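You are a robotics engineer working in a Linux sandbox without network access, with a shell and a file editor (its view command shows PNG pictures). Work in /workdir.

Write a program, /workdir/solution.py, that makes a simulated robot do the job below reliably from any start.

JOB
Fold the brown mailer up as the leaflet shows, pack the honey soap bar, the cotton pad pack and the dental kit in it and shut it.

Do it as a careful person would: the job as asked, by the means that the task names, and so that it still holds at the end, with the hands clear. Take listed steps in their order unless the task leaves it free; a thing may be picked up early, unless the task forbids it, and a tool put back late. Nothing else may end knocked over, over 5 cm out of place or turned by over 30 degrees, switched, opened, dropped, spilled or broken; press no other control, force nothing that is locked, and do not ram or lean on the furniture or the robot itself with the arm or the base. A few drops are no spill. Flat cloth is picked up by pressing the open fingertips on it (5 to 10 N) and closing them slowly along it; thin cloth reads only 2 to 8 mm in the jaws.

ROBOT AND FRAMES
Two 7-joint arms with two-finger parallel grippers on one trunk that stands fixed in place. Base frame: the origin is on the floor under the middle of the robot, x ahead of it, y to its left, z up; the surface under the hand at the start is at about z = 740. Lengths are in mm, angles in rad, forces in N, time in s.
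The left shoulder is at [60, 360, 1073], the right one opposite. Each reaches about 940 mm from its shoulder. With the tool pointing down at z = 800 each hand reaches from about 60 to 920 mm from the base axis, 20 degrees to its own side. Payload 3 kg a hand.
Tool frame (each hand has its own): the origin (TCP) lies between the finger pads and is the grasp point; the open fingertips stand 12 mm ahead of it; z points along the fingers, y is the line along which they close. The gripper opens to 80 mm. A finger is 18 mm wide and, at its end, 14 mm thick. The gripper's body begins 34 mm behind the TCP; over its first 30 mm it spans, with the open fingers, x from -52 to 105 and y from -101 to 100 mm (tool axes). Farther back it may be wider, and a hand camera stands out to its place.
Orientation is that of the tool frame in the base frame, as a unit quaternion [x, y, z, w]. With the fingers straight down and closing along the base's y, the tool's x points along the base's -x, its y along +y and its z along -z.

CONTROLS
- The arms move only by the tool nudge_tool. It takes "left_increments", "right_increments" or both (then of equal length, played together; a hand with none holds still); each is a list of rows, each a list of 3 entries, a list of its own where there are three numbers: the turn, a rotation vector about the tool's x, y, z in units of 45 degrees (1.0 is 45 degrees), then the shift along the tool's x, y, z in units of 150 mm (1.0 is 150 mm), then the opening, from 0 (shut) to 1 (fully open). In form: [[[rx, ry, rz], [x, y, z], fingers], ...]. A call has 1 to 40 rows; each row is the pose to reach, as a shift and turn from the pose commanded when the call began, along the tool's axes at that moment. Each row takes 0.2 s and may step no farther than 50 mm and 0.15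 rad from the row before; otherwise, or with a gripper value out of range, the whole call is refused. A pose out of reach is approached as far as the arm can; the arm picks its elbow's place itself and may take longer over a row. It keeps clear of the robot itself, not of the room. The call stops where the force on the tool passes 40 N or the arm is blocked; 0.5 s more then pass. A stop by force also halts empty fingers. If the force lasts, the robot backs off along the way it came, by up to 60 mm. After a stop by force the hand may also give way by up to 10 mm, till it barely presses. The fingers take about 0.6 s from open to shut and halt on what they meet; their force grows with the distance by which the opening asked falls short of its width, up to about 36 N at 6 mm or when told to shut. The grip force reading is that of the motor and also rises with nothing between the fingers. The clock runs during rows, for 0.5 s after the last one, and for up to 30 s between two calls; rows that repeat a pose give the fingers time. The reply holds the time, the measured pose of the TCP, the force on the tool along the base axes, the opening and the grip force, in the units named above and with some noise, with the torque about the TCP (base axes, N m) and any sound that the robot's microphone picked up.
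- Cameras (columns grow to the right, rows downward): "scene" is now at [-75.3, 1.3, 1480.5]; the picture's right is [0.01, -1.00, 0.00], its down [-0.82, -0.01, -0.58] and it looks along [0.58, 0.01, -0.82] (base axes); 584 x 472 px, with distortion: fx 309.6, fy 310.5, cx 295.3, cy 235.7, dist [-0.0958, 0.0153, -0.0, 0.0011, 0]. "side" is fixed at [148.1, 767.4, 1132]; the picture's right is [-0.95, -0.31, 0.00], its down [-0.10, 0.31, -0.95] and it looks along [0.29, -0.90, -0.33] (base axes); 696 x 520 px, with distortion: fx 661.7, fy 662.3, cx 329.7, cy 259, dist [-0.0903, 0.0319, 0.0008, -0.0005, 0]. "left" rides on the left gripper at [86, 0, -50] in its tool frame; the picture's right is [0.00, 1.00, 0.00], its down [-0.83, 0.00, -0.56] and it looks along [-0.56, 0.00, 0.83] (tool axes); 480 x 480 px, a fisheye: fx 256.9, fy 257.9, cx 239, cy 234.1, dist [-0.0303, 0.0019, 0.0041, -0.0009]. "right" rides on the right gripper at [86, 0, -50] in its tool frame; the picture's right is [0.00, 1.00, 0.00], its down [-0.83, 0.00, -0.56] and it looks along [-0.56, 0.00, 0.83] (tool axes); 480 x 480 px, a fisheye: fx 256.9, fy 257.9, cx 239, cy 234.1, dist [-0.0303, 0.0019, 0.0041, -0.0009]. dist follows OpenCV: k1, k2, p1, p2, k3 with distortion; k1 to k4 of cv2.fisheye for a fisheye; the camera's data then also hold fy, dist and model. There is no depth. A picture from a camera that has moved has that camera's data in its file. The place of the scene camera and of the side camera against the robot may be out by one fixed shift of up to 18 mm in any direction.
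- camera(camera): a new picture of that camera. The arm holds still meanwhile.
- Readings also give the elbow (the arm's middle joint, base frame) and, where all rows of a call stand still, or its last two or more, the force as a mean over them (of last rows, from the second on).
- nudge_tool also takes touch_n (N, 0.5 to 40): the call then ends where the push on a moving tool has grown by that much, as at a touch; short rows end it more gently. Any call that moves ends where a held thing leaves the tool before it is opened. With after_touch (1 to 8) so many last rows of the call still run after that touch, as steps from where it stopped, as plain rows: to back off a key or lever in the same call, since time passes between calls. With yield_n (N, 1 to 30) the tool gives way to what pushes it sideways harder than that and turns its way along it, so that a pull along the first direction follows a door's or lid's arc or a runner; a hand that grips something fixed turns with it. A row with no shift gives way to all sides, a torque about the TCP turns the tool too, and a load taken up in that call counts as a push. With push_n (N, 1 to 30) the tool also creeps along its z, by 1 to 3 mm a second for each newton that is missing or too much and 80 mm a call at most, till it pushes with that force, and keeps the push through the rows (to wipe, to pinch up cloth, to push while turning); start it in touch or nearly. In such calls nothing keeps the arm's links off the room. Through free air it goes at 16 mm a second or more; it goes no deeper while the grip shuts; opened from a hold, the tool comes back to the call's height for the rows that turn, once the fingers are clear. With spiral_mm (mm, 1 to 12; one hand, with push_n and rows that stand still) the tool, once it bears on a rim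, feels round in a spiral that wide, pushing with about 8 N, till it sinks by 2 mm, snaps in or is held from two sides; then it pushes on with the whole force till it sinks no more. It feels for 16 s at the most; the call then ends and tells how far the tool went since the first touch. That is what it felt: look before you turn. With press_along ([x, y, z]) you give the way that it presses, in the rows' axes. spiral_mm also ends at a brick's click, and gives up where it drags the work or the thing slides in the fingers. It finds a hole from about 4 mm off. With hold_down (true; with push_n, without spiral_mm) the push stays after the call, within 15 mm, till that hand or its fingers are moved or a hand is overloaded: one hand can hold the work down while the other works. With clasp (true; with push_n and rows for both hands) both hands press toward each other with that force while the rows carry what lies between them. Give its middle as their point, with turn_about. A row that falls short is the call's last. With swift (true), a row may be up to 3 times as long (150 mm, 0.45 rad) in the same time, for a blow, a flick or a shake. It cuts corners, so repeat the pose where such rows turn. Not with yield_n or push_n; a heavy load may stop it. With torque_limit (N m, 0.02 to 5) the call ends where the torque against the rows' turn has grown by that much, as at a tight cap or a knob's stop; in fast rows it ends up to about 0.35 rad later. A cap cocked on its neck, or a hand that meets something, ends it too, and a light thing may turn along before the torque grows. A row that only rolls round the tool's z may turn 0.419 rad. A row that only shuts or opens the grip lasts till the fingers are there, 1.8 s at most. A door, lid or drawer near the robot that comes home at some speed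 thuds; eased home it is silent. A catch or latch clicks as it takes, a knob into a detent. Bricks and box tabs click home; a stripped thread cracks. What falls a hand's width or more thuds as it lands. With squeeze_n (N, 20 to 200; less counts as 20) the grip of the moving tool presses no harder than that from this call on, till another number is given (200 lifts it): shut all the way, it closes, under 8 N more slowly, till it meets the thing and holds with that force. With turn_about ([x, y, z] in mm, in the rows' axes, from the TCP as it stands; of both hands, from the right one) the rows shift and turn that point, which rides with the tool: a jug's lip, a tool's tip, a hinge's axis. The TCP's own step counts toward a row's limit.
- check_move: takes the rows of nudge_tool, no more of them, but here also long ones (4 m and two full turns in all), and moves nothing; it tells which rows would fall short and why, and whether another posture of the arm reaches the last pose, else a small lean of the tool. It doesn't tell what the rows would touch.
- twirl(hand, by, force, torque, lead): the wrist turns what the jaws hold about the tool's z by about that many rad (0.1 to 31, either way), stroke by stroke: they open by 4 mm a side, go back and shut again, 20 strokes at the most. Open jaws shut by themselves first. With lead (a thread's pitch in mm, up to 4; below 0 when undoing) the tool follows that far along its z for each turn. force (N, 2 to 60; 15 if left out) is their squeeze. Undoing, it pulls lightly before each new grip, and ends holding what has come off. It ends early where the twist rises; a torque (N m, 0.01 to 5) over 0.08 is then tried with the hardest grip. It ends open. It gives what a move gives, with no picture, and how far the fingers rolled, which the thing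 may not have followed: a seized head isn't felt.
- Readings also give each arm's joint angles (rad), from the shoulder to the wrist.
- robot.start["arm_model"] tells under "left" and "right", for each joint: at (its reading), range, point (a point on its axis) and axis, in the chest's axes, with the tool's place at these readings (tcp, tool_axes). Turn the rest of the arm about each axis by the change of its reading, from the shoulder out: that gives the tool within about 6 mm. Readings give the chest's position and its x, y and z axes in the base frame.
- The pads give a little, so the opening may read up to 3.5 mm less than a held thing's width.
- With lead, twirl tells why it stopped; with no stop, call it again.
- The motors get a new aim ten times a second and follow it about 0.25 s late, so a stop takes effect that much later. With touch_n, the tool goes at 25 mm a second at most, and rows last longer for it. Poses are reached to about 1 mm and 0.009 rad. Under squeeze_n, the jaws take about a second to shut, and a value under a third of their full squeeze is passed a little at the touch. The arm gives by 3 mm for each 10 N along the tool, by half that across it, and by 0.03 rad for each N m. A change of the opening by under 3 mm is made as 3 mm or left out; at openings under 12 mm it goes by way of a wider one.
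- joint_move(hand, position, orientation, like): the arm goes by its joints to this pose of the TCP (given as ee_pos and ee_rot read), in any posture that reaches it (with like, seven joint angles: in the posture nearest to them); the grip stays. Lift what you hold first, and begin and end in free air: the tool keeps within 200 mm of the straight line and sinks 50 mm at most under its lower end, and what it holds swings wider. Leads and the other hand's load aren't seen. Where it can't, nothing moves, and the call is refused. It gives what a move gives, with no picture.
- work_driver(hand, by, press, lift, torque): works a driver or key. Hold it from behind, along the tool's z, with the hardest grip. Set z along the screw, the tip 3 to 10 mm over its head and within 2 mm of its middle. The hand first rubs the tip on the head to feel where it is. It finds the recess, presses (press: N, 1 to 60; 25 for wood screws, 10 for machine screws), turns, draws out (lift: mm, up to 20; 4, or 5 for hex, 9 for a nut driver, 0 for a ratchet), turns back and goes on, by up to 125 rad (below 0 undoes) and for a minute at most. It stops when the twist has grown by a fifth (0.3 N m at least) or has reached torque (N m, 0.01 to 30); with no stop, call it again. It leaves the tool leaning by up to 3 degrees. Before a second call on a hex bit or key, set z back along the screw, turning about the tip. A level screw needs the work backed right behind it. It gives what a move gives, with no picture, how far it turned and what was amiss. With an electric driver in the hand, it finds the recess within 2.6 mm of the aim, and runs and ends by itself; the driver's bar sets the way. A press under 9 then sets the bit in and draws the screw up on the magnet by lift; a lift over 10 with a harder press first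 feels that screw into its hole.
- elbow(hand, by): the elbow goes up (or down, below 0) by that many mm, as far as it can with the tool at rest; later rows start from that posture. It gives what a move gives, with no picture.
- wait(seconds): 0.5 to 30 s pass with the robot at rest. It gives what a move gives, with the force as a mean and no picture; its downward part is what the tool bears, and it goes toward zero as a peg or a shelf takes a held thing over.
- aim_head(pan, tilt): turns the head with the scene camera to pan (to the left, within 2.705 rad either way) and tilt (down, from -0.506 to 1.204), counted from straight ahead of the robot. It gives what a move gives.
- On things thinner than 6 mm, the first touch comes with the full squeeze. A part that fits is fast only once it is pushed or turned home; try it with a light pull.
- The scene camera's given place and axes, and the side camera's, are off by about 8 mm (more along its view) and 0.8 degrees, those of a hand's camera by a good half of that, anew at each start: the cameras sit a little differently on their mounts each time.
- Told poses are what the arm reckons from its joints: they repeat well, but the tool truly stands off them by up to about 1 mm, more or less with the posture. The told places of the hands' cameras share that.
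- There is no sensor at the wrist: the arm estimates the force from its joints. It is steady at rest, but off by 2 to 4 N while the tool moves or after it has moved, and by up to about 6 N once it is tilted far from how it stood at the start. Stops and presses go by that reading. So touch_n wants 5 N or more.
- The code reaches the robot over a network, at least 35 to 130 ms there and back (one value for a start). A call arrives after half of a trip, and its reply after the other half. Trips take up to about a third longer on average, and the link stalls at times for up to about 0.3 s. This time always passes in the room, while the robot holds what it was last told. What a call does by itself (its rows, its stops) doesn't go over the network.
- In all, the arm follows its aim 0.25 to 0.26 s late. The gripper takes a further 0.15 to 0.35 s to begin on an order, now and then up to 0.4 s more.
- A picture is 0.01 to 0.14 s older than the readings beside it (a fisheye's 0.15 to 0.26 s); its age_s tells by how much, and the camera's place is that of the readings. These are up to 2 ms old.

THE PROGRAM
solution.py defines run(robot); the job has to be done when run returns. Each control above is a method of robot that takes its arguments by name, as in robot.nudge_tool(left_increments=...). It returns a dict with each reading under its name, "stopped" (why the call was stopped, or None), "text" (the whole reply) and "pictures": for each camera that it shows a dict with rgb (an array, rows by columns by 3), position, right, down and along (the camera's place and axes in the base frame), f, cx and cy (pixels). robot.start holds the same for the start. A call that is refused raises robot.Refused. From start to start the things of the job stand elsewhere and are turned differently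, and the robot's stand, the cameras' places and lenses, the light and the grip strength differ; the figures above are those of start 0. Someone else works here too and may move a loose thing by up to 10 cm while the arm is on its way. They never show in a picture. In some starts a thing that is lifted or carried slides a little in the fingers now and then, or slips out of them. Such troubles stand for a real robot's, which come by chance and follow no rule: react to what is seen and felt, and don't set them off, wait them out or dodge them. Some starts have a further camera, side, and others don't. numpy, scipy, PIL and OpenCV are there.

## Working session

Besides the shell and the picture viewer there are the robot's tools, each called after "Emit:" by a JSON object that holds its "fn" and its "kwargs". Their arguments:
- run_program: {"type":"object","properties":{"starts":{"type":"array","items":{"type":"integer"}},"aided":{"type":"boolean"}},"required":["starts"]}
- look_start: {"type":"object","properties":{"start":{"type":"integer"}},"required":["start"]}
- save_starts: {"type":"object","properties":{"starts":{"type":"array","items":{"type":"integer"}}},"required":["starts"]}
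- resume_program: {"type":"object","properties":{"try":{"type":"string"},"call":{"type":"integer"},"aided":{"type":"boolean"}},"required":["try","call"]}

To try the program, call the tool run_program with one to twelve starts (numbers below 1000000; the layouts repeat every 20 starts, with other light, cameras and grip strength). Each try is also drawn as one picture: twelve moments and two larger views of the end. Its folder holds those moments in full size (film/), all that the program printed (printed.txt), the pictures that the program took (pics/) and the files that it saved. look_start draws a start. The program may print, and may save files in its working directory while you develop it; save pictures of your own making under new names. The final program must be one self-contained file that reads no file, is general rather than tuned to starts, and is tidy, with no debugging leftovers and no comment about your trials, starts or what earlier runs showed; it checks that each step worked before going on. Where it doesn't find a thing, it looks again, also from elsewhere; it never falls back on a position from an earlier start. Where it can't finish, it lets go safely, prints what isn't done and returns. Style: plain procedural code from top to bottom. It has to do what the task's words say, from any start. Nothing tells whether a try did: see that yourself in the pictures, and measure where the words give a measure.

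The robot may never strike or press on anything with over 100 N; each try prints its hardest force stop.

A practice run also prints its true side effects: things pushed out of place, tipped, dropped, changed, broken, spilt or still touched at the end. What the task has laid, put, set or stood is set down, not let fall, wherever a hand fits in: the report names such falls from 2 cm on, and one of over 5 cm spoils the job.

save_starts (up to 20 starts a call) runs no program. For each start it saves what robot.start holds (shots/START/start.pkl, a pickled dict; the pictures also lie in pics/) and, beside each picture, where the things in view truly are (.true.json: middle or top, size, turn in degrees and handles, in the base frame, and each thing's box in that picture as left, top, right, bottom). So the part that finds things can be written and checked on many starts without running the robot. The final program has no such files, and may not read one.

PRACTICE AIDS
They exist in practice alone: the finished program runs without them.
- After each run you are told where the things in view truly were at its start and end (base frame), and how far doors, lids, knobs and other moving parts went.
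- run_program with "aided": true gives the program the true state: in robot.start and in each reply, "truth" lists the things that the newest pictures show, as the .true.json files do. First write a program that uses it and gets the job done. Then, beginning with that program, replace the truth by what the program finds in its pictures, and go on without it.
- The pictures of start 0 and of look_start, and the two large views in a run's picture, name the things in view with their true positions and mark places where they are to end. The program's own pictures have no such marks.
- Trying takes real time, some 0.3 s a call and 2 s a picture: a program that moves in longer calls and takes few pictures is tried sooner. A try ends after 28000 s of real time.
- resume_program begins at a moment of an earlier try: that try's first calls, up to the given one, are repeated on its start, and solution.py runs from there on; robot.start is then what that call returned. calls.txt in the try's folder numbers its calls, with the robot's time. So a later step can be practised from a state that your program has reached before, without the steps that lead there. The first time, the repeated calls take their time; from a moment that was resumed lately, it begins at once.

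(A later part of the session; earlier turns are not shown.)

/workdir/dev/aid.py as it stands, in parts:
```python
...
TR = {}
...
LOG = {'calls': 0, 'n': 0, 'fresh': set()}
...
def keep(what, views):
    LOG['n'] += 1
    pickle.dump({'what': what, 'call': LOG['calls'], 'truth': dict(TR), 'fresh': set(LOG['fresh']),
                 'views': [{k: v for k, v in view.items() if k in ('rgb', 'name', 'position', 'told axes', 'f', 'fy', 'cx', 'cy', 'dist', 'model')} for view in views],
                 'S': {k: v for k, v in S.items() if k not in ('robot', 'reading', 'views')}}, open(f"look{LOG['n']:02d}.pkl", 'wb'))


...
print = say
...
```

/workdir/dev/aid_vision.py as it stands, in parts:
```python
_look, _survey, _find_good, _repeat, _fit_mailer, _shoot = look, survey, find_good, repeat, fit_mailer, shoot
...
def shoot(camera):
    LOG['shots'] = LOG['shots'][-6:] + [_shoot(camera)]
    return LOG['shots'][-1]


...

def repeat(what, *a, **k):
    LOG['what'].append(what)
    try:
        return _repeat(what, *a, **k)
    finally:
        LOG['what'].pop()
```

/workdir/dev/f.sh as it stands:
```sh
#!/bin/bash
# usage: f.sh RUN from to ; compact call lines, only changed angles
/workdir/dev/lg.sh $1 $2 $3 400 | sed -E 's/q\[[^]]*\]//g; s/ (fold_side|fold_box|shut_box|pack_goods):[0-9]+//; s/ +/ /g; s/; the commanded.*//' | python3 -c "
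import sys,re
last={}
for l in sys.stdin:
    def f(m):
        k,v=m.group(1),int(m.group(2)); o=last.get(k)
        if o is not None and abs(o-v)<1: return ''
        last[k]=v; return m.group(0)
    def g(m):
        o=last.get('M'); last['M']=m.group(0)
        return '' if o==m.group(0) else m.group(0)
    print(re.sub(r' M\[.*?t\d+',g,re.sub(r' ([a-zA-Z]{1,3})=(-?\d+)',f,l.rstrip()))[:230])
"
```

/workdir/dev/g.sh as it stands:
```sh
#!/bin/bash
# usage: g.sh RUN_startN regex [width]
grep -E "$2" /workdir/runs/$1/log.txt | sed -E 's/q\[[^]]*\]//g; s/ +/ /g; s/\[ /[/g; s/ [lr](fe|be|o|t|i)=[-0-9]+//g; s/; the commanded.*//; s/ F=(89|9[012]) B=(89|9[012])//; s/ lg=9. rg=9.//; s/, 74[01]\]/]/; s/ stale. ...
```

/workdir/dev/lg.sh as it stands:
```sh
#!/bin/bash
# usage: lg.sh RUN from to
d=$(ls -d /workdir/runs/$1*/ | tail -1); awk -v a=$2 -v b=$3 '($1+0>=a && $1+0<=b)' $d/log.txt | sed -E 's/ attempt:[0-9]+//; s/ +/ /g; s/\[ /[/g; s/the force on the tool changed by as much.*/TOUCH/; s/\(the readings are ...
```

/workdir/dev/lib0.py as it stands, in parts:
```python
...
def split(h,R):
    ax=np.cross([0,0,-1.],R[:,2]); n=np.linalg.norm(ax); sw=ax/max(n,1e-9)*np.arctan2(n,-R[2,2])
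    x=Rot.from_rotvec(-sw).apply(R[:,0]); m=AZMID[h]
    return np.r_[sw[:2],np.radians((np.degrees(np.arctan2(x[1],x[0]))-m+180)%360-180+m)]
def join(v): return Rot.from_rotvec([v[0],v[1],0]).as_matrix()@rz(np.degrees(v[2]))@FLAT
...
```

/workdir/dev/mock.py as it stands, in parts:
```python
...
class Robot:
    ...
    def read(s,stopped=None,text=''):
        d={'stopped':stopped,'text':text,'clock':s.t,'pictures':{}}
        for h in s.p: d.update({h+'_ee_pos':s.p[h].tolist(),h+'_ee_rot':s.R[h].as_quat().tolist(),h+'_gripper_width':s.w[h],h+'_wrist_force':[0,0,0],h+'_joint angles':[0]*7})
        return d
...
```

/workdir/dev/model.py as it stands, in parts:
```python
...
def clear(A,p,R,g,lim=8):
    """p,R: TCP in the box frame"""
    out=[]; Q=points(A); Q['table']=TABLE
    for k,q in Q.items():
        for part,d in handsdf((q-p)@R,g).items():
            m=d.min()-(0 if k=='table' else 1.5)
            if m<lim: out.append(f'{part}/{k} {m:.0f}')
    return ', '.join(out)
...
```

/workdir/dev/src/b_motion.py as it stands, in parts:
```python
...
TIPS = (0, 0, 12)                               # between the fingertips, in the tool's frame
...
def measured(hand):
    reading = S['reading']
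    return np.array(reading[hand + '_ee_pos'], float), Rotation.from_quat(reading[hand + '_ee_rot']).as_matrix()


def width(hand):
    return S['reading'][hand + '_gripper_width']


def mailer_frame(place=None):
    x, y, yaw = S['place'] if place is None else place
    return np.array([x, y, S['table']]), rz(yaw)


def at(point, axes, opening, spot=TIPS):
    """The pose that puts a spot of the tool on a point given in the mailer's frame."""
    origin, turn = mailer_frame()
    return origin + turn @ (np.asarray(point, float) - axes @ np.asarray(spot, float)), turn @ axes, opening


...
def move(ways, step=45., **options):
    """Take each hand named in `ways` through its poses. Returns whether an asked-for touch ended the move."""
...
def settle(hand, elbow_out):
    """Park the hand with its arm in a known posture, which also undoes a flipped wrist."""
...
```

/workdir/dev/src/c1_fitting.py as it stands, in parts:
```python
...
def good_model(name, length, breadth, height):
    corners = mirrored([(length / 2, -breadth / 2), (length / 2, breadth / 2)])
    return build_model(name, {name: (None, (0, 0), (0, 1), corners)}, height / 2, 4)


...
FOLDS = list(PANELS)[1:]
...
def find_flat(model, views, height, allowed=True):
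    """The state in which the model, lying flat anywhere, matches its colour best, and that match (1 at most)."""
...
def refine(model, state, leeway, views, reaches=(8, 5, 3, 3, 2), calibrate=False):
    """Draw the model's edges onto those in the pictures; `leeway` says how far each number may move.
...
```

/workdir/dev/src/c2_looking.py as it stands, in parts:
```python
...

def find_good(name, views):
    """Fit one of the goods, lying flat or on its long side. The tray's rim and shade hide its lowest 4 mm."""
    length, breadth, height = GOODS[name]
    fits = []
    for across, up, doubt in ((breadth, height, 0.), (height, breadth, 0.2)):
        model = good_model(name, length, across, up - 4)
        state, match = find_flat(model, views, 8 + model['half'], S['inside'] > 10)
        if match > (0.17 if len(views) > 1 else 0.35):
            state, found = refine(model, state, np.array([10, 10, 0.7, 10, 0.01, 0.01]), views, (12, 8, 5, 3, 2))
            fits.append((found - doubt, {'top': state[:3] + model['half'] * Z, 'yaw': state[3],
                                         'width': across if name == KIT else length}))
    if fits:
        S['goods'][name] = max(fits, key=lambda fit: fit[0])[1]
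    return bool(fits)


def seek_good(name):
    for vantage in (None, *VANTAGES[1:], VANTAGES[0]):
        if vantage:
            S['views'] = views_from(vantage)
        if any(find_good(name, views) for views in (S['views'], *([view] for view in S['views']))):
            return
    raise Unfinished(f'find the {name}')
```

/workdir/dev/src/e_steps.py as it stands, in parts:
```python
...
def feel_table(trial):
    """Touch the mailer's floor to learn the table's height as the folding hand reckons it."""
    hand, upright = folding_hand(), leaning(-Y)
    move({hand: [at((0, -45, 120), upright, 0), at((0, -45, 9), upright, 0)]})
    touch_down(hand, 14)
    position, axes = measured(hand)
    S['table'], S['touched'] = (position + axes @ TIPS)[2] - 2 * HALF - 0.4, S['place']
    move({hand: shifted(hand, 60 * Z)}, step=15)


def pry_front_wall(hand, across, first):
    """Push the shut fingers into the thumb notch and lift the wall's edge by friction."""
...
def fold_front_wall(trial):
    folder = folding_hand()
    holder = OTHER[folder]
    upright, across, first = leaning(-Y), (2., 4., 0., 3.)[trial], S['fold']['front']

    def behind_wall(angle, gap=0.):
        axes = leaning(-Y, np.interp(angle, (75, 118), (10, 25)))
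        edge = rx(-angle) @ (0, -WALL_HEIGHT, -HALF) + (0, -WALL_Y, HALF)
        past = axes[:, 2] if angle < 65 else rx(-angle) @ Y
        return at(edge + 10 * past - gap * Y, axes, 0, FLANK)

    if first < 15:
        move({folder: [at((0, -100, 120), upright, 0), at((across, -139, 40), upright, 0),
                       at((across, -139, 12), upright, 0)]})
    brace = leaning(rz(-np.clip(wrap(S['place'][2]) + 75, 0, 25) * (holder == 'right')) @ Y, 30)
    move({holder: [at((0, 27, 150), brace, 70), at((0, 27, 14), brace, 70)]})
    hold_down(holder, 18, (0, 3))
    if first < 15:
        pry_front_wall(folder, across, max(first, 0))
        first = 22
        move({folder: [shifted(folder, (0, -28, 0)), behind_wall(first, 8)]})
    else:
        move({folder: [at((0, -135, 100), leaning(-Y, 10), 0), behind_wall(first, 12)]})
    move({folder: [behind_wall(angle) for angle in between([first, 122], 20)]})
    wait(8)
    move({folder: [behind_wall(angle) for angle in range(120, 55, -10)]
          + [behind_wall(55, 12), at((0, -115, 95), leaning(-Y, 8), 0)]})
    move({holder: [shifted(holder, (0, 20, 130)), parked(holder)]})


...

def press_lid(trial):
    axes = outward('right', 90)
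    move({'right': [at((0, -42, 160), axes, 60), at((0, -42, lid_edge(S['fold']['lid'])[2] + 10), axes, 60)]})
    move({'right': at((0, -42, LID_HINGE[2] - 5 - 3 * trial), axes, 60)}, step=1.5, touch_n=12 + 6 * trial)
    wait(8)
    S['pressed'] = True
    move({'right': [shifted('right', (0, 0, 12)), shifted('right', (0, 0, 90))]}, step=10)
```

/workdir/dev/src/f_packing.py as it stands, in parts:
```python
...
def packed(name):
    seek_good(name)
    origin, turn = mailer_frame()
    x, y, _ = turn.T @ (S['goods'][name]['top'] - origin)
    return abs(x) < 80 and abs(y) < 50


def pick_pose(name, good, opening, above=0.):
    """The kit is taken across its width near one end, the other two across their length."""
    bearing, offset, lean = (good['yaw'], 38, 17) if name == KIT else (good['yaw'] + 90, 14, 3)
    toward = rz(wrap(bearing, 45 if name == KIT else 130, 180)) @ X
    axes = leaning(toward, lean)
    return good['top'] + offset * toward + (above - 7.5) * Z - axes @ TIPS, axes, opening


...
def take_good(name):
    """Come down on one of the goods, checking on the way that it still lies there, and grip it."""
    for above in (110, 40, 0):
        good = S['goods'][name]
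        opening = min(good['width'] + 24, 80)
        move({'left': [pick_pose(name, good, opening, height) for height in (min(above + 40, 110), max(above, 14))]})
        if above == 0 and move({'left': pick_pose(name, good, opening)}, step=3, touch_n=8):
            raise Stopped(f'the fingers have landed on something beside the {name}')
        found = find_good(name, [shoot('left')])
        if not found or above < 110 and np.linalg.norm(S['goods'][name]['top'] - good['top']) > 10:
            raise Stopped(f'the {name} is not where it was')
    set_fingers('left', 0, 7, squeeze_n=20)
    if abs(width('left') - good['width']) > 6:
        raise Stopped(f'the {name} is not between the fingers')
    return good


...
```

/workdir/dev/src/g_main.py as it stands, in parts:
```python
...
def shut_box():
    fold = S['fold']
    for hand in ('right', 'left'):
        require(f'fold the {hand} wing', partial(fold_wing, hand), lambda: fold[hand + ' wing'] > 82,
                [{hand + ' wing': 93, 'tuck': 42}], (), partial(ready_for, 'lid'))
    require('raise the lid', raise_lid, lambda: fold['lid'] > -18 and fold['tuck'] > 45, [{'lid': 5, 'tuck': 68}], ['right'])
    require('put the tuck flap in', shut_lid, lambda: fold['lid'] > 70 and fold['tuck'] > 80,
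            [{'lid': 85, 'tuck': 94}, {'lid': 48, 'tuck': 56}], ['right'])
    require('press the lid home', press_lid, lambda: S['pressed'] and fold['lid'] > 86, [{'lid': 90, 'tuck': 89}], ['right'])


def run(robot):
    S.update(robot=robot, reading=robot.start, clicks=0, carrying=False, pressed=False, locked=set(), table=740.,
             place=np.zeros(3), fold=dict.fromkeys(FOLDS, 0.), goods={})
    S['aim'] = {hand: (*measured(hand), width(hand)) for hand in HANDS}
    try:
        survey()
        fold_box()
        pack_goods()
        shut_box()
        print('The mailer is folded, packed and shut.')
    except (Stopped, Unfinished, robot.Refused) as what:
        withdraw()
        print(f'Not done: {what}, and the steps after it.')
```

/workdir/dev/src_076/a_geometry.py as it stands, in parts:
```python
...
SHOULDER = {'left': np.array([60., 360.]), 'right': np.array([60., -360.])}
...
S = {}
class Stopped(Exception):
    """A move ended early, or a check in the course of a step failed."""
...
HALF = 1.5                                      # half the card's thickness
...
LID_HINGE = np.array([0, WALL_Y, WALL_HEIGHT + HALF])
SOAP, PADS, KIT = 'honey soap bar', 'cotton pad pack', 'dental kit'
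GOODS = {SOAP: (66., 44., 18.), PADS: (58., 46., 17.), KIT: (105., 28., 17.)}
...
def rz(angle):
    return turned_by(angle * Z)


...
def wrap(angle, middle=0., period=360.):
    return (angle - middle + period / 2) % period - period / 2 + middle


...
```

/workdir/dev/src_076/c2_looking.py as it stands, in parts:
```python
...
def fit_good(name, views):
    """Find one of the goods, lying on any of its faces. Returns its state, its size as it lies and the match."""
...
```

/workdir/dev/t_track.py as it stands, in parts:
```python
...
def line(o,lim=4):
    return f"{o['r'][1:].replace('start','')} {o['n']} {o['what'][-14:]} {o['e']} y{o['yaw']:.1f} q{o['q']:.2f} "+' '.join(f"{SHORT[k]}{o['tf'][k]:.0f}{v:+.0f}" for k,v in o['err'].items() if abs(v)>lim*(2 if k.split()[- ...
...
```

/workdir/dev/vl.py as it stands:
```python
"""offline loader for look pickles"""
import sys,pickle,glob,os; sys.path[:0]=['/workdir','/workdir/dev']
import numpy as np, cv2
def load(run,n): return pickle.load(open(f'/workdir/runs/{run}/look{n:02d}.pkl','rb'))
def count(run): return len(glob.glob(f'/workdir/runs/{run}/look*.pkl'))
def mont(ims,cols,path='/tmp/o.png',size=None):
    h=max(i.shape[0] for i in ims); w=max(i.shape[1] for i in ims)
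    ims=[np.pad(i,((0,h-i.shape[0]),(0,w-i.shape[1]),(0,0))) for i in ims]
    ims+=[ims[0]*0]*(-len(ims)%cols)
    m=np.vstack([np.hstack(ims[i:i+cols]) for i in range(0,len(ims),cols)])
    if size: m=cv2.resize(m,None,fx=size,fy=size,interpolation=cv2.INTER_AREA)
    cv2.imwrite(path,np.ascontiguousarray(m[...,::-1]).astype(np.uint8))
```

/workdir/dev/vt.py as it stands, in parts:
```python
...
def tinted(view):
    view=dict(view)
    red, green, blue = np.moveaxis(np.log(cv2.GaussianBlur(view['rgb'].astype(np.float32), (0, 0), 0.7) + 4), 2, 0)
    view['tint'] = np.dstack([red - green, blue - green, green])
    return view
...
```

View /tmp/o.png

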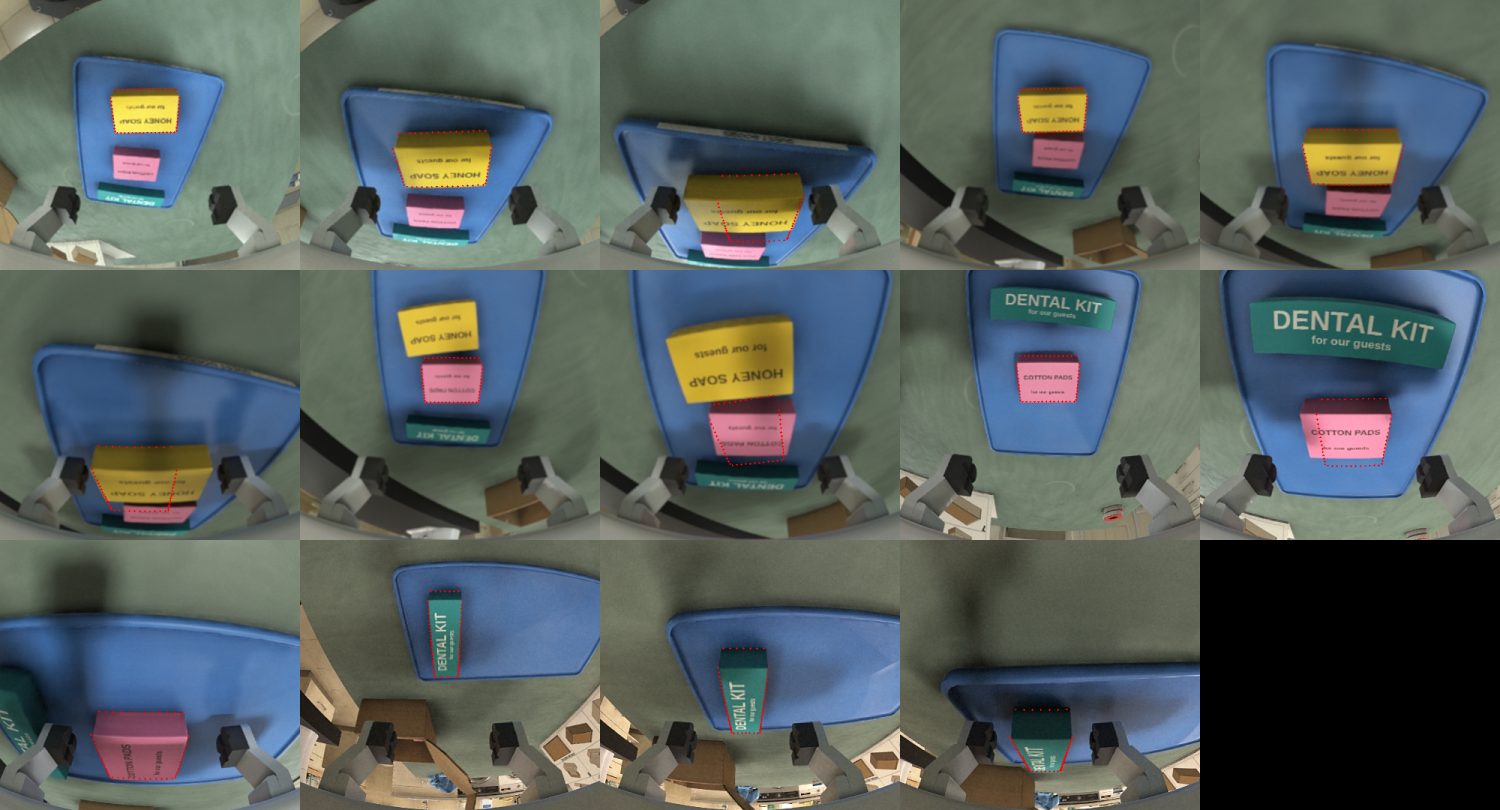

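```bash
cd /workdir; python3 - <<'E'
import re
p='dev/src/c2_looking.py'; s=open(p).read()
a=s.index('def find_good'); b=s.index('def seek_good')
s=s[:a]+'''def fit_good(model, state, views):
    return refine(model, state, np.array([10, 10, 0.7, 10, 0.01, 0.01]), views, (12, 8, 5, 3, 2))


def find_good(name, views):
    """Fit one of the goods, lying flat or on its long side. The tray's rim and shade hide its lowest 4 mm."""
    length, breadth, height = GOODS[name]
    fits = []
    for across, up, doubt in ((breadth, height, 0.), (height, breadth, 0.2)):
        model = good_model(name, length, across, up - 4)
        rough, match = find_flat(model, views, 8 + model['half'], S['inside'] > 10)
        if match > (0.17 if len(views) > 1 else 0.35):
            for turn in (0, 90):
                state, found = fit_good(model, rough + (0, 0, 0, turn, 0, 0), views)
                fits.append((found - doubt, {'model': model, 'state': state, 'top': state[:3] + model['half'] * Z,
                                             'yaw': state[3], 'width': across if name == KIT else length}))
    if fits:
        S['goods'][name] = max(fits, key=lambda fit: fit[0])[1]
    return bool(fits)


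def still_there(good, view):
    state, found = fit_good(good['model'], good['state'], [view])
    return found > 0.4 and np.linalg.norm((state - good['state'])[:2]) < 6


'''+s[b:]
open(p,'w').write(s)
E
cat > dev/t_near.py <<'E'
exec(open('/workdir/dev/vt.py').read())
for r in sorted(glob.glob('/workdir/runs/077_*')):
  prior=None; line=[]
  for f in sorted(glob.glob(r+'/look*.pkl')):
    d=pickle.load(open(f,'rb'))
    if not d['what'].startswith('hover') or d['views'][0]['name']!='left': continue
    S.clear(); S.update(d['S']); v=tinted(d['views'][0]); name=d['what'][6:]; t=d['truth'][name]
    z=v['position'][2]-740; tag=name.split()[1][0]
    if z>160:
        ok=find_good(name,[v]); g=prior=S['goods'][name]; e=g['top'][:2]-t['centre'][:2]
        line.append(f"| {tag} {np.linalg.norm(e):.1f} y{wrap(g['yaw']-t['yaw'],0,180):.0f}")
    elif prior:
        st,found=fit_good(prior['model'],prior['state'],[v]); off=np.linalg.norm(prior['top'][:2]-t['centre'][:2])
        line.append(f"({found:.2f} {np.linalg.norm((st-prior['state'])[:2]):.1f}{' MOVED%d'%off if off>5 else ''})")
  print(r[-2:],*line)
E
python3 dev/t_near.py
```

```text
23 | s 1.3 y0 (0.98 0.4) (0.67 1.1) | p 1.8 y-1 (1.00 1.2) (0.85 0.2) (0.00 0.0 MOVED76) (0.00 0.0 MOVED76) (0.04 2.4 MOVED76)
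25 | s 1.3 y-1 (0.74 1.0) (0.76 3.8) | s 1.2 y-0 (0.76 0.7) (0.76 3.9) | s 1.1 y-1 (0.76 0.4) (0.76 3.6) | s 1.3 y0 (0.85 0.6) (0.76 3.8) | p 1.1 y-1 (1.00 0.7) (0.69 2.5) (0.00 0.0 MOVED72) (0.02 3.8 MOVED72) (0.08 5.0 MOVED72) | s 1.0 y0 (0.87 0.6) (0.76 3.0) | s 1.4 y-0 (0.83 0.6) (0.74 4.0) | s 1.3 y-0 (0.85 0.9) (0.70 4.6)
26
27 | s 2.8 y-0 (0.96 1.3) (0.65 2.0) | p 0.6 y1 (0.96 0.9) | p 0.5 y0 (1.00 0.7) | p 0.1 y1 (0.96 0.7) | p 0.9 y1 (0.96 1.4) (1.00 0.7 MOVED73) (0.96 3.0 MOVED73) (0.54 6.1 MOVED73) | p 1.2 y0 (1.00 0.8) (0.87 1.5) | p 1.3 y-0 (1.00 1.4) (0.77 1.6) | p 1.1 y0 (1.00 1.1) (0.87 1.7)
28 | s 0.9 y0 (1.00 0.2) (0.74 0.9) | p 0.5 y-1 (1.00 0.7) (0.69 2.1) (0.00 0.0 MOVED73) (0.00 0.0 MOVED73) (0.04 8.4 MOVED73)
32 | s 1.0 y-0 (0.98 0.5) (0.43 2.2) | s 0.3 y-0 (0.89 1.5) (0.43 3.0) | p 1.1 y-0 (0.98 0.7) (0.79 2.0) (0.00 0.0 MOVED72) (0.00 0.0 MOVED72) (0.00 3.4 MOVED72)
34 | s 2.1 y-0 (0.69 1.0) (0.50 2.8) | p 2.8 y-0 (1.00 0.6) (0.69 1.6) (0.00 0.0 MOVED75) (0.00 0.0 MOVED75) (0.00 0.0 MOVED75)
37 | s 1.1 y-1 (0.72 0.3) (0.56 2.4) | p 0.9 y-0 (0.98 1.1) (0.87 3.3) (0.00 0.0 MOVED73) (0.00 0.0 MOVED73) (0.04 0.5 MOVED73)
40
41 | s 1.2 y0 (0.00 1.1 MOVED29) | s 1.2 y0 (0.56 2.4) (0.61 1.5) | s 1.0 y0 (0.72 0.3) (0.63 1.6) | s 2.4 y0 (0.54 4.2) (0.63 2.6) | p 0.9 y1 (0.85 0.4) | p 0.6 y1 (0.87 0.9) | p 0.9 y1 (0.83 0.4) | p 0.7 y1 (0.85 0.3) (1.00 1.9 MOVED73) (0.96 4.6 MOVED73) (0.60 8.0 MOVED73) | s 1.0 y0 (0.74 0.5) (0.50 1.5) | s 0.5 y0 (0.74 0.4) (0.69 0.7) | s 0.8 y0 (0.74 0.3) (0.78 0.6)
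42 | s 1.3 y0 (0.96 0.6) (0.67 1.5) | p 1.1 y-0 (1.00 0.7) (0.85 2.0) | p 1.8 y0 (1.00 0.1) (0.88 2.1) | p 1.7 y-0 (0.98 1.1) (0.81 2.0) | p 1.2 y0 (0.04 2.9 MOVED54) (0.00 3.5 MOVED81) (0.10 12.5 MOVED81) (0.15 13.9 MOVED81) | p 1.6 y-0 (0.98 1.1) (0.75 1.6) | p 1.7 y-0 (1.00 0.4) (0.73 2.3) | p 1.9 y0 (1.00 0.6) (0.75 1.9)
56
```

```bash
cd /workdir; python3 - <<'E'
p='dev/src/c2_looking.py'; s=open(p).read()
a=s.index('def fit_good'); b=s.index('def seek_good')
s=s[:a]+'''def find_good(name, views, expected=None):
    """Fit one of the goods, lying flat or on its long side. The tray's rim and shade hide its lowest 4 mm."""
    length, breadth, height = GOODS[name]
    guesses = [(expected['model'], expected['state'], expected['width'], 0.1)] if expected else []
    for across, up, favour in ((breadth, height, 0.), (height, breadth, -0.2)):
        model = good_model(name, length, across, up - 4)
        state, match = find_flat(model, views, 8 + model['half'], S['inside'] > 10)
        if match > (0.17 if len(views) > 1 else 0.35):
            guesses += [(model, state + (0, 0, 0, turn, 0, 0), across if name == KIT else length, favour)
                        for turn in (0, 90)]
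    good, best = None, 0.15
    for model, guess, grip, favour in guesses:
        state, found = refine(model, guess, np.array([10, 10, 0.7, 10, 0.01, 0.01]), views, (12, 8, 5, 3, 2))
        if found + favour > best:
            good = {'model': model, 'state': state, 'top': state[:3] + model['half'] * Z, 'width': grip}
            best = found + favour
    return good


'''+s[b:]
s=s.replace('''        if any(find_good(name, views) for views in (S['views'], *([view] for view in S['views']))):
            return
''','''        for views in (S['views'], *([view] for view in S['views'])):
            good = find_good(name, views)
            if good:
                return good
''')
open(p,'w').write(s)
E
cat > dev/t_near.py <<'E'
exec(open('/workdir/dev/vt.py').read())
import multiprocessing as mp
def one(r):
  prior=None; line=[]; last=None
  for f in sorted(glob.glob(r+'/look*.pkl')):
    d=pickle.load(open(f,'rb')); first=last!=d['what']; last=d['what']
    if not d['what'].startswith('hover') or d['views'][0]['name']!='left': continue
    S.clear(); S.update(d['S']); v=tinted(d['views'][0]); name=d['what'][6:]; t=d['truth'][name]; tag=name.split()[1][0]
    if first:
        g=prior=find_good(name,[v]); e=g['top'][:2]-t['centre'][:2]
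        line.append(f"| {tag} {np.linalg.norm(e):.1f} y{wrap(g['state'][3]-t['yaw'],0,180):.0f}")
    elif prior:
        g=find_good(name,[v],prior); off=np.linalg.norm(prior['top'][:2]-t['centre'][:2]); out=[]
        for sh in ((0,0),(14,0),(0,14),(-25,0),(0,-25)):
            p=dict(prior); dd=rz(p['state'][3])@(*sh,0); p['state']=p['state']+(*dd,0,0,0); p['top']=p['top']+dd
            g=find_good(name,[v],p); out.append(f"{np.linalg.norm(g['top']-p['top']):.0f}" if g else 'x')
        line.append(f"({' '.join(out)}{' MOVED%d'%off if off>5 else ''})")
  return ' '.join([r[-2:],*line])
for l in mp.Pool(2).map(one,sorted(glob.glob('/workdir/runs/077_*'))): print(l)
E
time python3 dev/t_near.py
```

```text
23 | s 1.3 y0 (1 14 13 25 26) (1 14 13 25 21) | p 1.8 y-1 (1 14 13 25 26) (1 14 14 25 25) | k 2.7 y-0 (1 13 14 25 25) (1 13 14 11 25)
25 | s 1.3 y-1 (1 15 13 25 26) (4 4 10 34 30) | s 1.2 y-0 (1 15 13 25 26) (4 4 10 32 30) | s 1.1 y-1 (1 14 14 25 26) (4 11 11 29 29) | s 1.3 y0 (1 14 13 25 26) (4 11 10 29 29) | p 1.1 y-1 (1 14 13 25 26) (3 14 11 8 27) | k 1.6 y-1 (2 12 14 27 25) (4 10 15 14 25) | s 1.0 y0 (1 15 13 24 26) (3 3 11 33 29) | s 1.4 y-0 (1 14 13 25 26) (4 4 10 34 31) | s 1.3 y-0 (1 13 13 26 26) (5 5 10 31 30)
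26
27 | s 2.8 y-0 (1 14 15 25 23) (2 15 16 24 22) | p 0.6 y1 (1 14 15 25 24) | p 0.5 y0 (1 14 15 25 24) | p 0.1 y1 (1 15 14 24 24) | p 0.9 y1 (1 15 15 24 24) | k 0.6 y0 (2 16 14 23 25) (5 3 14 20 26) | p 1.2 y0 (1 15 14 24 25) (2 13 15 26 24) | p 1.3 y-0 (1 14 13 26 26) (2 15 13 24 27) | p 1.1 y0 (1 14 15 25 24) (2 15 15 24 23)
28 | s 0.9 y0 (0 14 14 25 26) (1 14 13 25 25) | p 0.5 y-1 (1 14 13 25 26) (2 14 12 26 21) | k 1.4 y-1 (1 13 14 20 25) (4 10 15 11 25)
32 | s 1.0 y-0 (1 14 13 25 26) (2 5 12 36 31) | s 0.3 y-0 (2 13 12 26 27) (3 4 11 25 29) | p 1.1 y-0 (1 14 13 25 26) (2 14 12 25 27) | k 0.3 y-0 (2 12 14 27 25) (5 9 15 15 25)
34 | s 2.1 y-0 (1 15 13 24 26) (4 13 10 27 22) | p 2.8 y-0 (1 14 13 25 26) (2 14 12 25 23) | k 0.9 y0 (3 11 14 27 25) (5 9 16 13 25)
37 | s 1.1 y-1 (1 14 14 25 26) (2 15 12 25 28) | p 0.9 y-0 (1 14 13 25 26) (3 14 11 26 29) | k 0.9 y-0 (2 12 14 23 25) (5 9 15 16 26)
40
41 | s 1.2 y0 (29 23 20 49 51 MOVED29) | s 1.2 y0 (2 14 16 25 22) (2 9 9 36 34) | s 1.0 y0 (1 14 14 25 24) (2 9 15 35 34) | s 2.4 y0 (4 14 18 26 21) (3 8 15 36 33) | p 0.9 y1 (0 14 14 25 25) | p 0.6 y1 (1 14 13 25 26) | p 0.9 y1 (0 14 14 25 25) | p 0.7 y1 (0 14 14 25 25) | k 1.9 y0 (3 17 15 21 25) (6 7 16 18 25) | s 1.0 y0 (1 14 14 25 24) (2 9 10 35 34) | s 0.5 y0 (1 14 14 25 25) (1 3 10 35 35) | s 0.8 y0 (1 14 14 25 25) (1 10 7 35 35)
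42 | s 1.3 y0 (1 13 14 26 25) (2 6 13 26 25) | p 1.1 y-0 (1 14 13 25 26) (2 12 15 27 24) | p 1.8 y0 (0 14 14 25 25) (2 13 16 26 23) | p 1.7 y-0 (1 13 13 26 26) (2 12 15 27 24) | p 1.2 y0 (52 56 65 53 27 MOVED54) | k 0.4 y-0 (1 13 14 26 25) (4 10 14 11 26) | p 1.6 y-0 (1 14 13 25 26) (2 13 15 22 24) | p 1.7 y-0 (0 14 14 25 25) (2 12 15 23 24) | p 1.9 y0 (1 15 14 24 25) (2 13 16 22 23)
56
real	1m50.295s
user	3m14.136s
sys	0m0.910s
```

```bash
cd /workdir; for s in 27 28 32 34 37 41 42; do echo == $s; grep -E 'passed its limit|Broken|out of reach|blocked' runs/077_start$s/log.txt | grep -v 'pack the' | sed -E 's/q\[[^]]*\]//g; s/ +/ /g; s/\(the readings are.*//' | cut -c1-260 | head -8; done; dev/g.sh 077_start32 '^## (LOOK[1-7] |SURVEY)' 140;  dev/g.sh 077_start42 '^## (LOOK[1-7] |SURVEY)' 140
```

```text
== 27
== 28
== 32
20 t34 fold_front_wall:930 |l [ 2 -139 12] F[-1 0 -1] w0.0 |r [ 0 27 54] F[2 0 2] w70 M[475, -120, 742] y143 t0 !! right hand out of reach, approached as far as the arm can: row 13 (row 13: joint 6 at its end (1 is at the shoulder); short by 6.0 mm and 0.0 rad
## Broken off (fold up the front wall): a pose is out of reach.
== 34
## Broken off (lock the left side): the side flap has caught on something.
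== 37
85 t251 take_wall:820 fold_ears:1047 |r [ 66 -64 36] F[-1 -2 1] w2.8 F=78 B=67 rfe=93 rbe=94 M[491, -212, 742] y-86 t0 !! stopped in row 2 (right hand): the force on the tool passed its limit at 40 N 
## Broken off (fold in the left ears): stopped in row 2 (right hand): the force on the tool passed its limit at 40 N 
== 41
== 42
14 t22 slide_flat:880 |r [ 0 42 3] F[-1 -2 0] w80 M[404, -296, 742] y-85 t0 !! stopped in row 4 (right hand): the force on the tool passed its limit at 40 N 
## Broken off (slide the mailer within reach): stopped in row 4 (right hand): the force on the tool passed its limit at 40 N 
## SURVEY M[475, -120] y143 t0 err[0.3 0.3]y-0.6 z740.0 slide [0. 0. 0.]
## LOOK2 c18 t25 touch the mailer: M[475, -120, 742] y143 t0 err[0.5 0.2]y-0.5 q 0.91 
## LOOK3 c31 t54 fold up the front wall: M[475, -120, 742] y143 t0 err[-0. -0.2]y-0.4 q 0.92 
## LOOK4 c38 t67 touch the mailer: M[475, -120, 742] y143 t0 err[0.7 0. ]y-0.5 q 0.92 
## LOOK5 c57 t123 fold up the front wall: F=71 M[475, -120, 742] y143 t0 err[0.4 0.2]y-0.5 q 0.87 
## LOOK6 c68 t154 turn the mailer: F=71 M[421, -130, 742] y-86 t0 err[-0.2 -0.3]y-0.1 q 0.97 
## LOOK7 c93 t241 fold up the back wall: F=67 B=65 M[491, -171] y-86 t0 err[0.1 -1. ]y-0.1 q 0.96 
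## SURVEY M[403, -296] y-85 t0 err[0.5 -0.2]y0.4 z740.1 slide [30. 0. 0.]
## LOOK2 c21 t32 slide the mailer within reach: M[404, -296, 742] y-85 t0 err[0.4 0. ]y0.4 q 0.96 soap[-374 143 13]y9t0 pad[-374 60 12]y3t0 
## LOOK3 c29 t51 slide the mailer within reach: M[429, -265, 742] y-85 t0 err[0.5 -0.2]y0.5 q 0.91 soap[-345 116 13]y9t0 pad[-346 32 12]y3t0
## LOOK4 c36 t66 touch the mailer: M[429, -265, 742] y-85 t0 err[0.7 -0.1]y0.4 q 0.97 
## LOOK5 c55 t121 fold up the front wall: F=70 M[429, -265, 742] y-84 t0 err[0.6 0.2]y-0.5 q 0.97 
## LOOK6 c80 t206 fold up the back wall: F=67 B=65 M[491, -257] y-86 t0 err[-0.4 -0.5]y0.0 q 0.95 
## LOOK7 c101 t275 fold in the right ears: F=67 B=66 M[490, -256] y-86 t0 err[0.4 0.6]y0.2 q 0.96 
```

```bash
cd /workdir; dev/f.sh 077_start37 80 92 | cut -c1-200; echo; dev/f.sh 077_start42 10 26| cut -c1-200; echo; dev/f.sh 077_start34 152 185 | cut -c1-200; grep -E '^(20|40|41) ' runs/077_start32/log.txt | cut -c1-200
```

```text
80 t241 views_from:606 look:615 look:1614 F=68 B=67 rfe=93 rbe=95 M[491, -209, 741] y-86 t0
84 t249 take_wall:819 fold_ears:1047 |r [66 -64 35] F[0 -2 1] w56
85 t251 take_wall:820 fold_ears:1047 |r [66 -64 36] F[-1 -2 1] w2.8 F=78 rbe=94 M[491, -212, 742] y-86 t0 !! stopped in row 2 (right hand): the force on the tool passed its limit at 40 N
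86 t252 withdraw:313 |r [66 -64 36] F[-2 -2 1] w27 F=68 M[491, -212, 741] y-86 t0
87 t255 withdraw:313 |r [89 -78 100] F[-2 -2 0] w27
88 t258 withdraw:313
89 t261 settle:293
90 t262 views_from:606 look:615 look:1614

12 t18 slide_flat:878 |r [-1 35 10] F[-1 0 2] w80 M[403, -296, 741] y-85 t0
13 t21 touch_down:264 slide_flat:879 |r [-1 35 3] F[-2 0 2] w80 M[403, -296, 742] y-85 t0 !! stopped in row 14 (right hand): TOUCH
14 t22 slide_flat:880 |r [0 42 3] F[-1 -2 0] w80 M[404, -296, 742] y-85 t0 !! stopped in row 4 (right hand): the force on the tool passed its limit at 40 N
15 t24 withdraw:313 |r [0 42 3] F[-1 -3 -1] w80
16 t26 withdraw:313 |r [0 41 73] F[-2 -1 -2] w80
17 t30 withdraw:313
18 t32 views_from:606 look:615 look:1614
22 t38 slide_flat:878 |r [9 38 10] F[-2 1 2] w80
23 t41 touch_down:264 slide_flat:879 |r [9 39 3] F[-2 1 2] w80 !! stopped in row 12 (right hand): TOUCH
24 t46 slide_flat:880 |r [-27 83 3] F[2 -2 4] w80 M[429, -265, 741] y-85 t0
25 t48 slide_flat:882 |r [-27 83 61] F[-1 -1 -1] w80 M[429, -265, 742] y-85 t0
26 t51 views_from:606 look:615 look:1614

152 t443 release_wall:832 crease_side:1068 |l [-62 -57 114] F[0 1 -2] w56 F=90 B=90 lfe=87 lbe=88 lo=30 rfe=90 rbe=90 ro=90 rt=89 ri=91 M[480, -167, 741] y-83 t0
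153 t445 views_from:606 look:615 look:1614
157 t451 take_wall:819 |r [57 -58 35] F[0 3 0] w57
158 t453 take_wall:820 |r [57 -58 35] F[-1 3 -1] w2.9 M[478, -167, 742] y-83 t0
159 t454 take_wall:823 |r [57 -58 35] F[-1 3 -1] w2.9
160 t455 press_wall:827 |r [57 -58 35] F[0 1 16] w2.9
161 t459 roll_side:1109 raise_side:1131 |l [-254 -8 53] F[0 1 -1] w50 |r [57 -58 35] F[-1 1 17] w2.9 M[479, -167, 742] y-82 t0
162 t460 roll_side:1110 raise_side:1131 |l [-252 -7 56] F[-3 2 0] w58 |r [58 -57 35] F[2 3 0] w2.9 lo=32 M[479, -168, 742] y-82 t0 !! stopped in row 2 (left hand): TOUCH
163 t462 withdraw:313 |l [-252 -7 57] F[-7 0 5] w79 |r [59 -58 35] F[4 3 2] w2.9 lo=30 lt=9 li=9 M[479, -169, 742] y-83 t0
164 t464 withdraw:313 |l [-251 -7 56] F[-2 0 1] w80 |r [57 -57 35] F[-2 3 0] w27 lo=33 lt=2 li=2 M[481, -177, 741] y-82 t0
165 t466 withdraw:313 |l [-262 -8 124] F[-1 -1 -2] w80 |r [57 -57 35] F[-3 3 2] w27
166 t468 withdraw:313 |l [-262 -8 124] F[-1 -1 -2] w80 |r [80 -59 101] F[-2 4 -2] w27
167 t471 withdraw:313 |r [80 -59 101] F[-3 3 -1] w27
168 t474 withdraw:313
169 t478 views_from:606 look:615 look:1614 lo=31
173 t483 take_wall:819 |r [54 -58 37] F[-3 2 1] w56
174 t486 take_wall:820 |r [54 -58 37] F[-3 2 1] w2.9 M[480, -177, 742] y-82 t0
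175 t487 take_wall:823 |r [54 -58 37] F[-3 2 1] w2.9
176 t488 press_wall:827 |r [54 -58 37] F[-2 3 18] w2.9
177 t492 roll_side:1109 raise_side:1131 |l [-253 -9 54] F[-1 2 2] w53 |r [54 -58 36] F[1 4 15] w2.9 M[480, -177, 742] y-82 t1
178 t497 roll_side:1110 raise_side:1131 |l [-153 -9 95] F[-3 0 0] w80 |r [54 -58 36] F[0 3 15] w2.9 F=89 lfe=89 lo=85 lt=6 li=5 M[480, -177, 742] y-82 t0
179 t502 roll_side:1115 raise_side:1131 |l [-106 -9 17] F[-1 1 7] w80 |r [54 -58 36] F[1 2 16] w2.9 lfe=90 lbe=90 lo=90 lt=98 li=52 M[480, -177, 741] y-82 t0
180 t504 roll_side:1116 raise_side:1131 |l [-94 -10 22] F[1 -2 4] w28 |r [52 -58 36] F[-8 5 15] w2.9 lo=89 lt=95 li=68 M[479, -174, 741] y-82 t0
181 t507 release_wall:832 |l [-94 -10 22] F[-1 -2 5] w28 |r [55 -58 115] F[-2 5 -2] w56 li=67 M[479, -173, 741] y-82 t0
182 t510 park:283 |l [-94 -10 22] F[-1 -1 5] w28 lt=96 li=66
183 t512 lock_side:1137 |l [-94 -9 25] F[0 2 0] w24 lt=98 li=63 M[479, -170, 741] y-82 t0
184 t514 lock_side:1139 |l [-93 -9 26] F[1 0 1] w9.3 lo=90 lt=77 li=103 M[480, -178, 742] y-82 t0
185 t516 lock_side:1145 |l [-94 -9 25] F[0 0 -1] w14.2 lt=79 li=100 M[481, -178, 741] y-82 t0
20 t34 fold_front_wall:930 |l [   2 -139   12] F[-1  0 -1] w0.0 q[ 0.3 -0.4  0.6 -1.4] |r [ 0 27 54] F[2 0 2] w70 q[-0.1 -0.1 -0.6  0.1]  M[475, -120, 742] y143 t0 !! right hand out of reach, approach
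40 t79 fold_front_wall:930 |l [   4 -139   11] F[-2 -1  1] w0.0 q[ 0.3 -0.4  0.6 -1.3] |r [-1 28 14] F[2 0 0] w72 q[-0.6  2.7  0.2 -2.3]  M[475, -120, 742] y143 t0 
41 t82 touch_down:264 hold_down:270 fold_front_wall:931 |l [   4 -139   11] F[-1  0  1] w0.0 q[ 0.3 -0.4  0.6 -1.3] |r [ 0 27  7] F[2 0 2] w72 q[-0.5  2.7  0.3 -2.3]  M[475, -120, 741] y143 t0 !! stop
```

```bash
cd /workdir; python3 - <<'E'
def sub(p,a,b):
    p='dev/src/'+p; s=open(p).read(); assert s.count(a)==1,(p,a,s.count(a)); open(p,'w').write(s.replace(a,b))
sub('f_packing.py','''    seek_good(name)
    origin, turn = mailer_frame()
    x, y, _ = turn.T @ (S['goods'][name]['top'] - origin)
''','''    origin, turn = mailer_frame()
    x, y, _ = turn.T @ (seek_good(name)['top'] - origin)
''')
sub('f_packing.py','''    bearing, offset, lean = (good['yaw'], 38, 17) if name == KIT else (good['yaw'] + 90, 14, 3)
    toward = rz(wrap(bearing, 45 if name == KIT else 130, 180)) @ X
''','''    turn, bearing, offset, lean = (0, 45, 38, 17) if name == KIT else (90, 130, 14, 3)
    toward = rz(wrap(good['state'][3] + turn, bearing, 180)) @ X
''')
sub('f_packing.py','''    for above in (110, 40, 0):
        good = S['goods'][name]
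        opening''','''    good = seek_good(name)
    for above in (110, 40, 0):
        opening''')
sub('f_packing.py','''        found = find_good(name, [shoot('left')])
        if not found or above < 110 and np.linalg.norm(S['goods'][name]['top'] - good['top']) > 10:
            raise Stopped(f'the {name} is not where it was')
''','''        seen = find_good(name, [shoot('left')], good)
        if seen and above == 110:
            good = seen
        if not seen or np.linalg.norm(seen['top'] - good['top']) > 9:
            raise Stopped(f'the {name} is not where it was')
''')
sub('g_main.py',", fold=dict.fromkeys(FOLDS, 0.), goods={})",", fold=dict.fromkeys(FOLDS, 0.))")
sub('g_main.py',"S['pressed'] and fold['lid'] > 86","S['pressed'] and fold['lid'] > 78")
sub('e_steps.py','''def press_lid(trial):
    axes''','''def press_lid(trial):
    """Press on the lid's front edge; the fingertips' height tells whether it lies flush."""
    axes''')
sub('e_steps.py','''    S['pressed'] = True
''','''    S['pressed'] = tip_height('right') < S['table'] + LID_HINGE[2] + HALF
''')
sub('e_steps.py','''    position, axes = measured(hand)
    S['table'], S['touched'] = (position + axes @ TIPS)[2] - 2 * HALF - 0.4, S['place']
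''','''    S['table'], S['touched'] = tip_height(hand) - 2 * HALF - 0.4, S['place']
''')
sub('b_motion.py','''def width(hand):''','''def tip_height(hand):
    position, axes = measured(hand)
    return (position + axes @ TIPS)[2]


def width(hand):''')
sub('e_steps.py','''    if first < 15:
        move({folder: [at((0, -100''','''    # Held out, the holder's elbow is out of the folding wrist's way, but its shoulder takes more room.
    room = np.linalg.norm(at((0, -135, 0), upright, 0)[0][:2] - SHOULDER[holder])
    settle(holder, bool(room > 270) != (trial == 3))
    if first < 15:
        move({folder: [at((0, -100''')
sub('e_steps.py',"pry_front_wall(folder, across, max(first, 0))","pry_front_wall(folder, across, 0 if first < 6 else first - 2)")
p='dev/aid_vision.py'; s=open(p).read()
a=s.index('def find_good'); b=s.index('def repeat')
s=s[:a]+'''def find_good(name, views, expected=None):
    g = _find_good(name, views, expected)
    if expected:
        keep('hover ' + name, views)
    e = g['top'] - TR[name]['centre'] - Z * GOODS[name][2] / 2 if g and name in TR else np.zeros(3)
    LOG['file'].write(f"{'## ' if not g or np.abs(e).max() > 7 else ''}good {name} {len(views)} {e} {g and (g['state'][:4], g['width'])}\\n")
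    return g


'''+s[b:]
open(p,'w').write(s)
E
cat dev/mock.py | head -60; dev/build.sh aid.py aid_vision.py; time python3 dev/mock.py 2>&1 | tail -15 | cut -c1-200
```

```text
"""runs solution.py against a fake robot that replays the pictures of an earlier run: catches plain errors"""
import sys,os,pickle,glob; import numpy as np
from scipy.spatial.transform import Rotation as R
run=sys.argv[1] if len(sys.argv)>1 else '075_start24'
L=[pickle.load(open(f,'rb')) for f in sorted(glob.glob(f'/workdir/runs/{run}/look*.pkl'))]
G={}; exec(compile(open('/workdir/solution.py').read(),'solution.py','exec'),G); os.makedirs('/tmp/mock',exist_ok=True); os.chdir('/tmp/mock')
def stack():
    f=sys._getframe(); out=[]
    while f: out.append(f); f=f.f_back
    return out
class Robot:
    class Refused(Exception): pass
    def __init__(s):
        s.p={'left':np.array([521.,256,1082]),'right':np.array([598.,-184,1019])}; s.R={h:R.from_quat([0,1,0,0]) for h in s.p}; s.w={h:80. for h in s.p}; s.t=0; s.n=0; s.cur=L[1]; s.start=s.read()
    def read(s,stopped=None,text=''):
        d={'stopped':stopped,'text':text,'clock':s.t,'pictures':{}}
        for h in s.p: d.update({h+'_ee_pos':s.p[h].tolist(),h+'_ee_rot':s.R[h].as_quat().tolist(),h+'_gripper_width':s.w[h],h+'_wrist_force':[0,0,0],h+'_joint angles':[0]*7})
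        return d
    def step(s):
        fr=[f for f in stack() if f.f_code.co_name=='repeat']
        if fr: s.what=fr[0].f_locals['what']; s.cur=next((d for d in L if d['what']==s.what),s.cur)
    def nudge_tool(s,**k):
        names=[f.f_code.co_name for f in stack()]
        if 'look' not in names and 'take_good' not in names: s.step()
        for h in s.p:
            rows=k.get(h+'_increments')
            if not rows: continue
            a=np.array([[0]*6]+[r[0]+r[1] for r in rows]); assert len(rows)<=40 and np.linalg.norm(np.diff(a[:,3:],axis=0),axis=1).max()*150<=50
            rr=R.from_rotvec(a[:,:3]*np.pi/4); assert (rr[:-1].inv()*rr[1:]).magnitude().max()<=0.15
            s.p[h]=s.p[h]+s.R[h].apply(a[-1,3:]*150); s.R[h]=s.R[h]*rr[-1]; s.t+=0.2*len(rows)
            name=next((f.f_locals['name'] for f in stack() if f.f_code.co_name=='pack'),None)
            s.w[h]=max(rows[-1][2]*80,G['GOODS'][name][name==G['KIT']] if name else 3)
        if 'touch_down' in names:
            for h in s.p:
                if k.get(h+'_increments'): s.p[h][2]=755.4
            return s.read('by as much as')
        return s.read(text='heard: click' if 'lock_side' in names else '')
    def wait(s,seconds): s.t+=seconds; return s.read()
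    def joint_move(s,hand,position,orientation,like): s.p[hand]=np.array(position); s.R[hand]=R.from_quat(orientation); return s.read()
    def camera(s,camera):
        fr={f.f_code.co_name:f for f in stack()}
        if 'survey' in fr: v=L[0]['views'][s.n]; s.n+=1
        elif 'take_good' in fr: v=next(d for d in L if d['what']=='hover '+fr['take_good'].f_locals['name'])['views'][0]
        else: v=next(v for v in s.cur['views'] if v['name']==camera)
        v=dict(v); v['right'],v['down'],v['along']=v['told axes'].T
        return {'pictures':{camera:v},'text':''}
G['well_placed']=lambda s:True
_l=G['look']
def look(o=()):
    m=ROB.cur['truth']['brown mailer']; G['S']['place']=np.array([*m['centre'][:2],m['yaw']],float); _l(o)
G['look']=look
ROB=Robot(); G['run'](ROB)
if os.path.exists('log.txt'): os.system("grep '^##' log.txt | cut -c1-170 | tail -${TAIL:-40}; rm log.txt *.pkl")
## LOOK7 c125 t292 fold in the left ears: seen F=67 B=68 lfe=93 lbe=96 lg=-5 rfe=93 rbe=97 M[ 462.3 -203.1  -86.4] q 0.97 
## LOOK8 c138 t315 crease the right side: seen F=67 B=70 lfe=93 lbe=95 lg=-4 rfe=93 rbe=98 ro=32 M[ 462.5 -204.3  -86.2] q 0.97 
## LOOK9 c166 t365 lock the right side: seen F=90 B=88 lfe=85 lbe=87 rfe=90 rbe=90 ro=89 rt=90 ri=90 M[ 459.5 -201.5  -86.9] q 0.96 
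## LOOK10 c179 t387 crease the left side: seen F=90 B=88 lfe=86 lbe=89 lo=33 li=-5 rfe=90 rbe=90 ro=90 rt=90 ri=90 M[ 458.9 -201.5  -87.1] q 0.96 
## LOOK11 c203 t427 lock the left side: seen F=90 B=87 lfe=90 lbe=90 lo=89 lt=90 li=90 rfe=90 rbe=90 ro=91 rt=90 ri=90 M[ 459.2 -204.   -87.4] q 0.95 
## LOOK12 c221 t457 bend the lid back: seen F=90 B=88 L=-39 T=52 lfe=90 lbe=90 lo=89 lt=90 li=90 rfe=90 rbe=90 ro=90 rt=90 ri=90 M[ 457.6 -204.2  -87.4] q 0.98 
## LOOK16 c242 t483 pack the honey soap bar: seen F=90 B=87 L=-39 T=52 lfe=90 lbe=90 lo=89 lt=90 li=90 rfe=90 rbe=90 ro=90 rt=90 ri=90 M[ 457.5 -203.9  -87.5] q 0.97 
## LOOK20 c263 t509 pack the cotton pad pack: seen F=90 B=88 L=-39 T=52 lfe=90 lbe=90 lo=89 lt=90 li=90 rfe=90 rbe=90 ro=90 rt=90 ri=90 M[ 457.8 -204.1  -87.4] q 0.96 
## LOOK24 c284 t531 pack the dental kit: seen F=90 B=87 L=-37 T=52 lfe=90 lbe=90 lo=89 lt=90 li=90 rfe=90 rbe=90 ro=90 rt=90 ri=90 M[ 455.  -203.9  -87.2] q 0.97 
## LOOK25 c298 t565 fold the right wing: seen F=90 B=88 L=-39 T=41 lfe=90 lbe=90 lo=91 lt=90 li=90 rfe=90 rbe=90 ro=89 rt=90 ri=90 rg=94 M[ 447.5 -129.9  -86.2] q 0.97 
## LOOK26 c312 t600 fold the left wing: seen F=90 B=90 L=-41 T=40 lfe=90 lbe=90 lo=89 lt=90 li=90 lg=93 rfe=90 rbe=90 ro=90 rt=90 ri=90 rg=95 M[ 447.2 -131.8  -85.8] q 0.
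## LOOK27 c325 t647 raise the lid: seen F=91 B=91 L=4 T=67 lfe=90 lbe=90 lo=89 lt=90 li=90 lg=93 rfe=90 rbe=90 ro=91 rt=90 ri=90 rg=97 M[ 444.4 -128.3  -86.3] q 0.94 
## LOOK28 c344 t673 put the tuck flap in: seen F=89 B=91 L=83 T=91 lfe=90 lbe=90 lo=90 lt=90 li=90 lg=127 rfe=90 rbe=90 ro=89 rt=90 ri=90 rg=62 M[ 445.1 -127.2  -87.1] q 
## LOOK29 c354 t695 press the lid home: seen F=89 B=91 L=83 T=91 lfe=90 lbe=90 lo=91 lt=90 li=90 lg=129 rfe=90 rbe=90 ro=89 rt=90 ri=90 rg=62 M[ 445.1 -126.8  -87.1] q 0.
## The mailer is folded, packed and shut.
real	0m52.002s
user	0m49.849s
sys	0m0.375s
```

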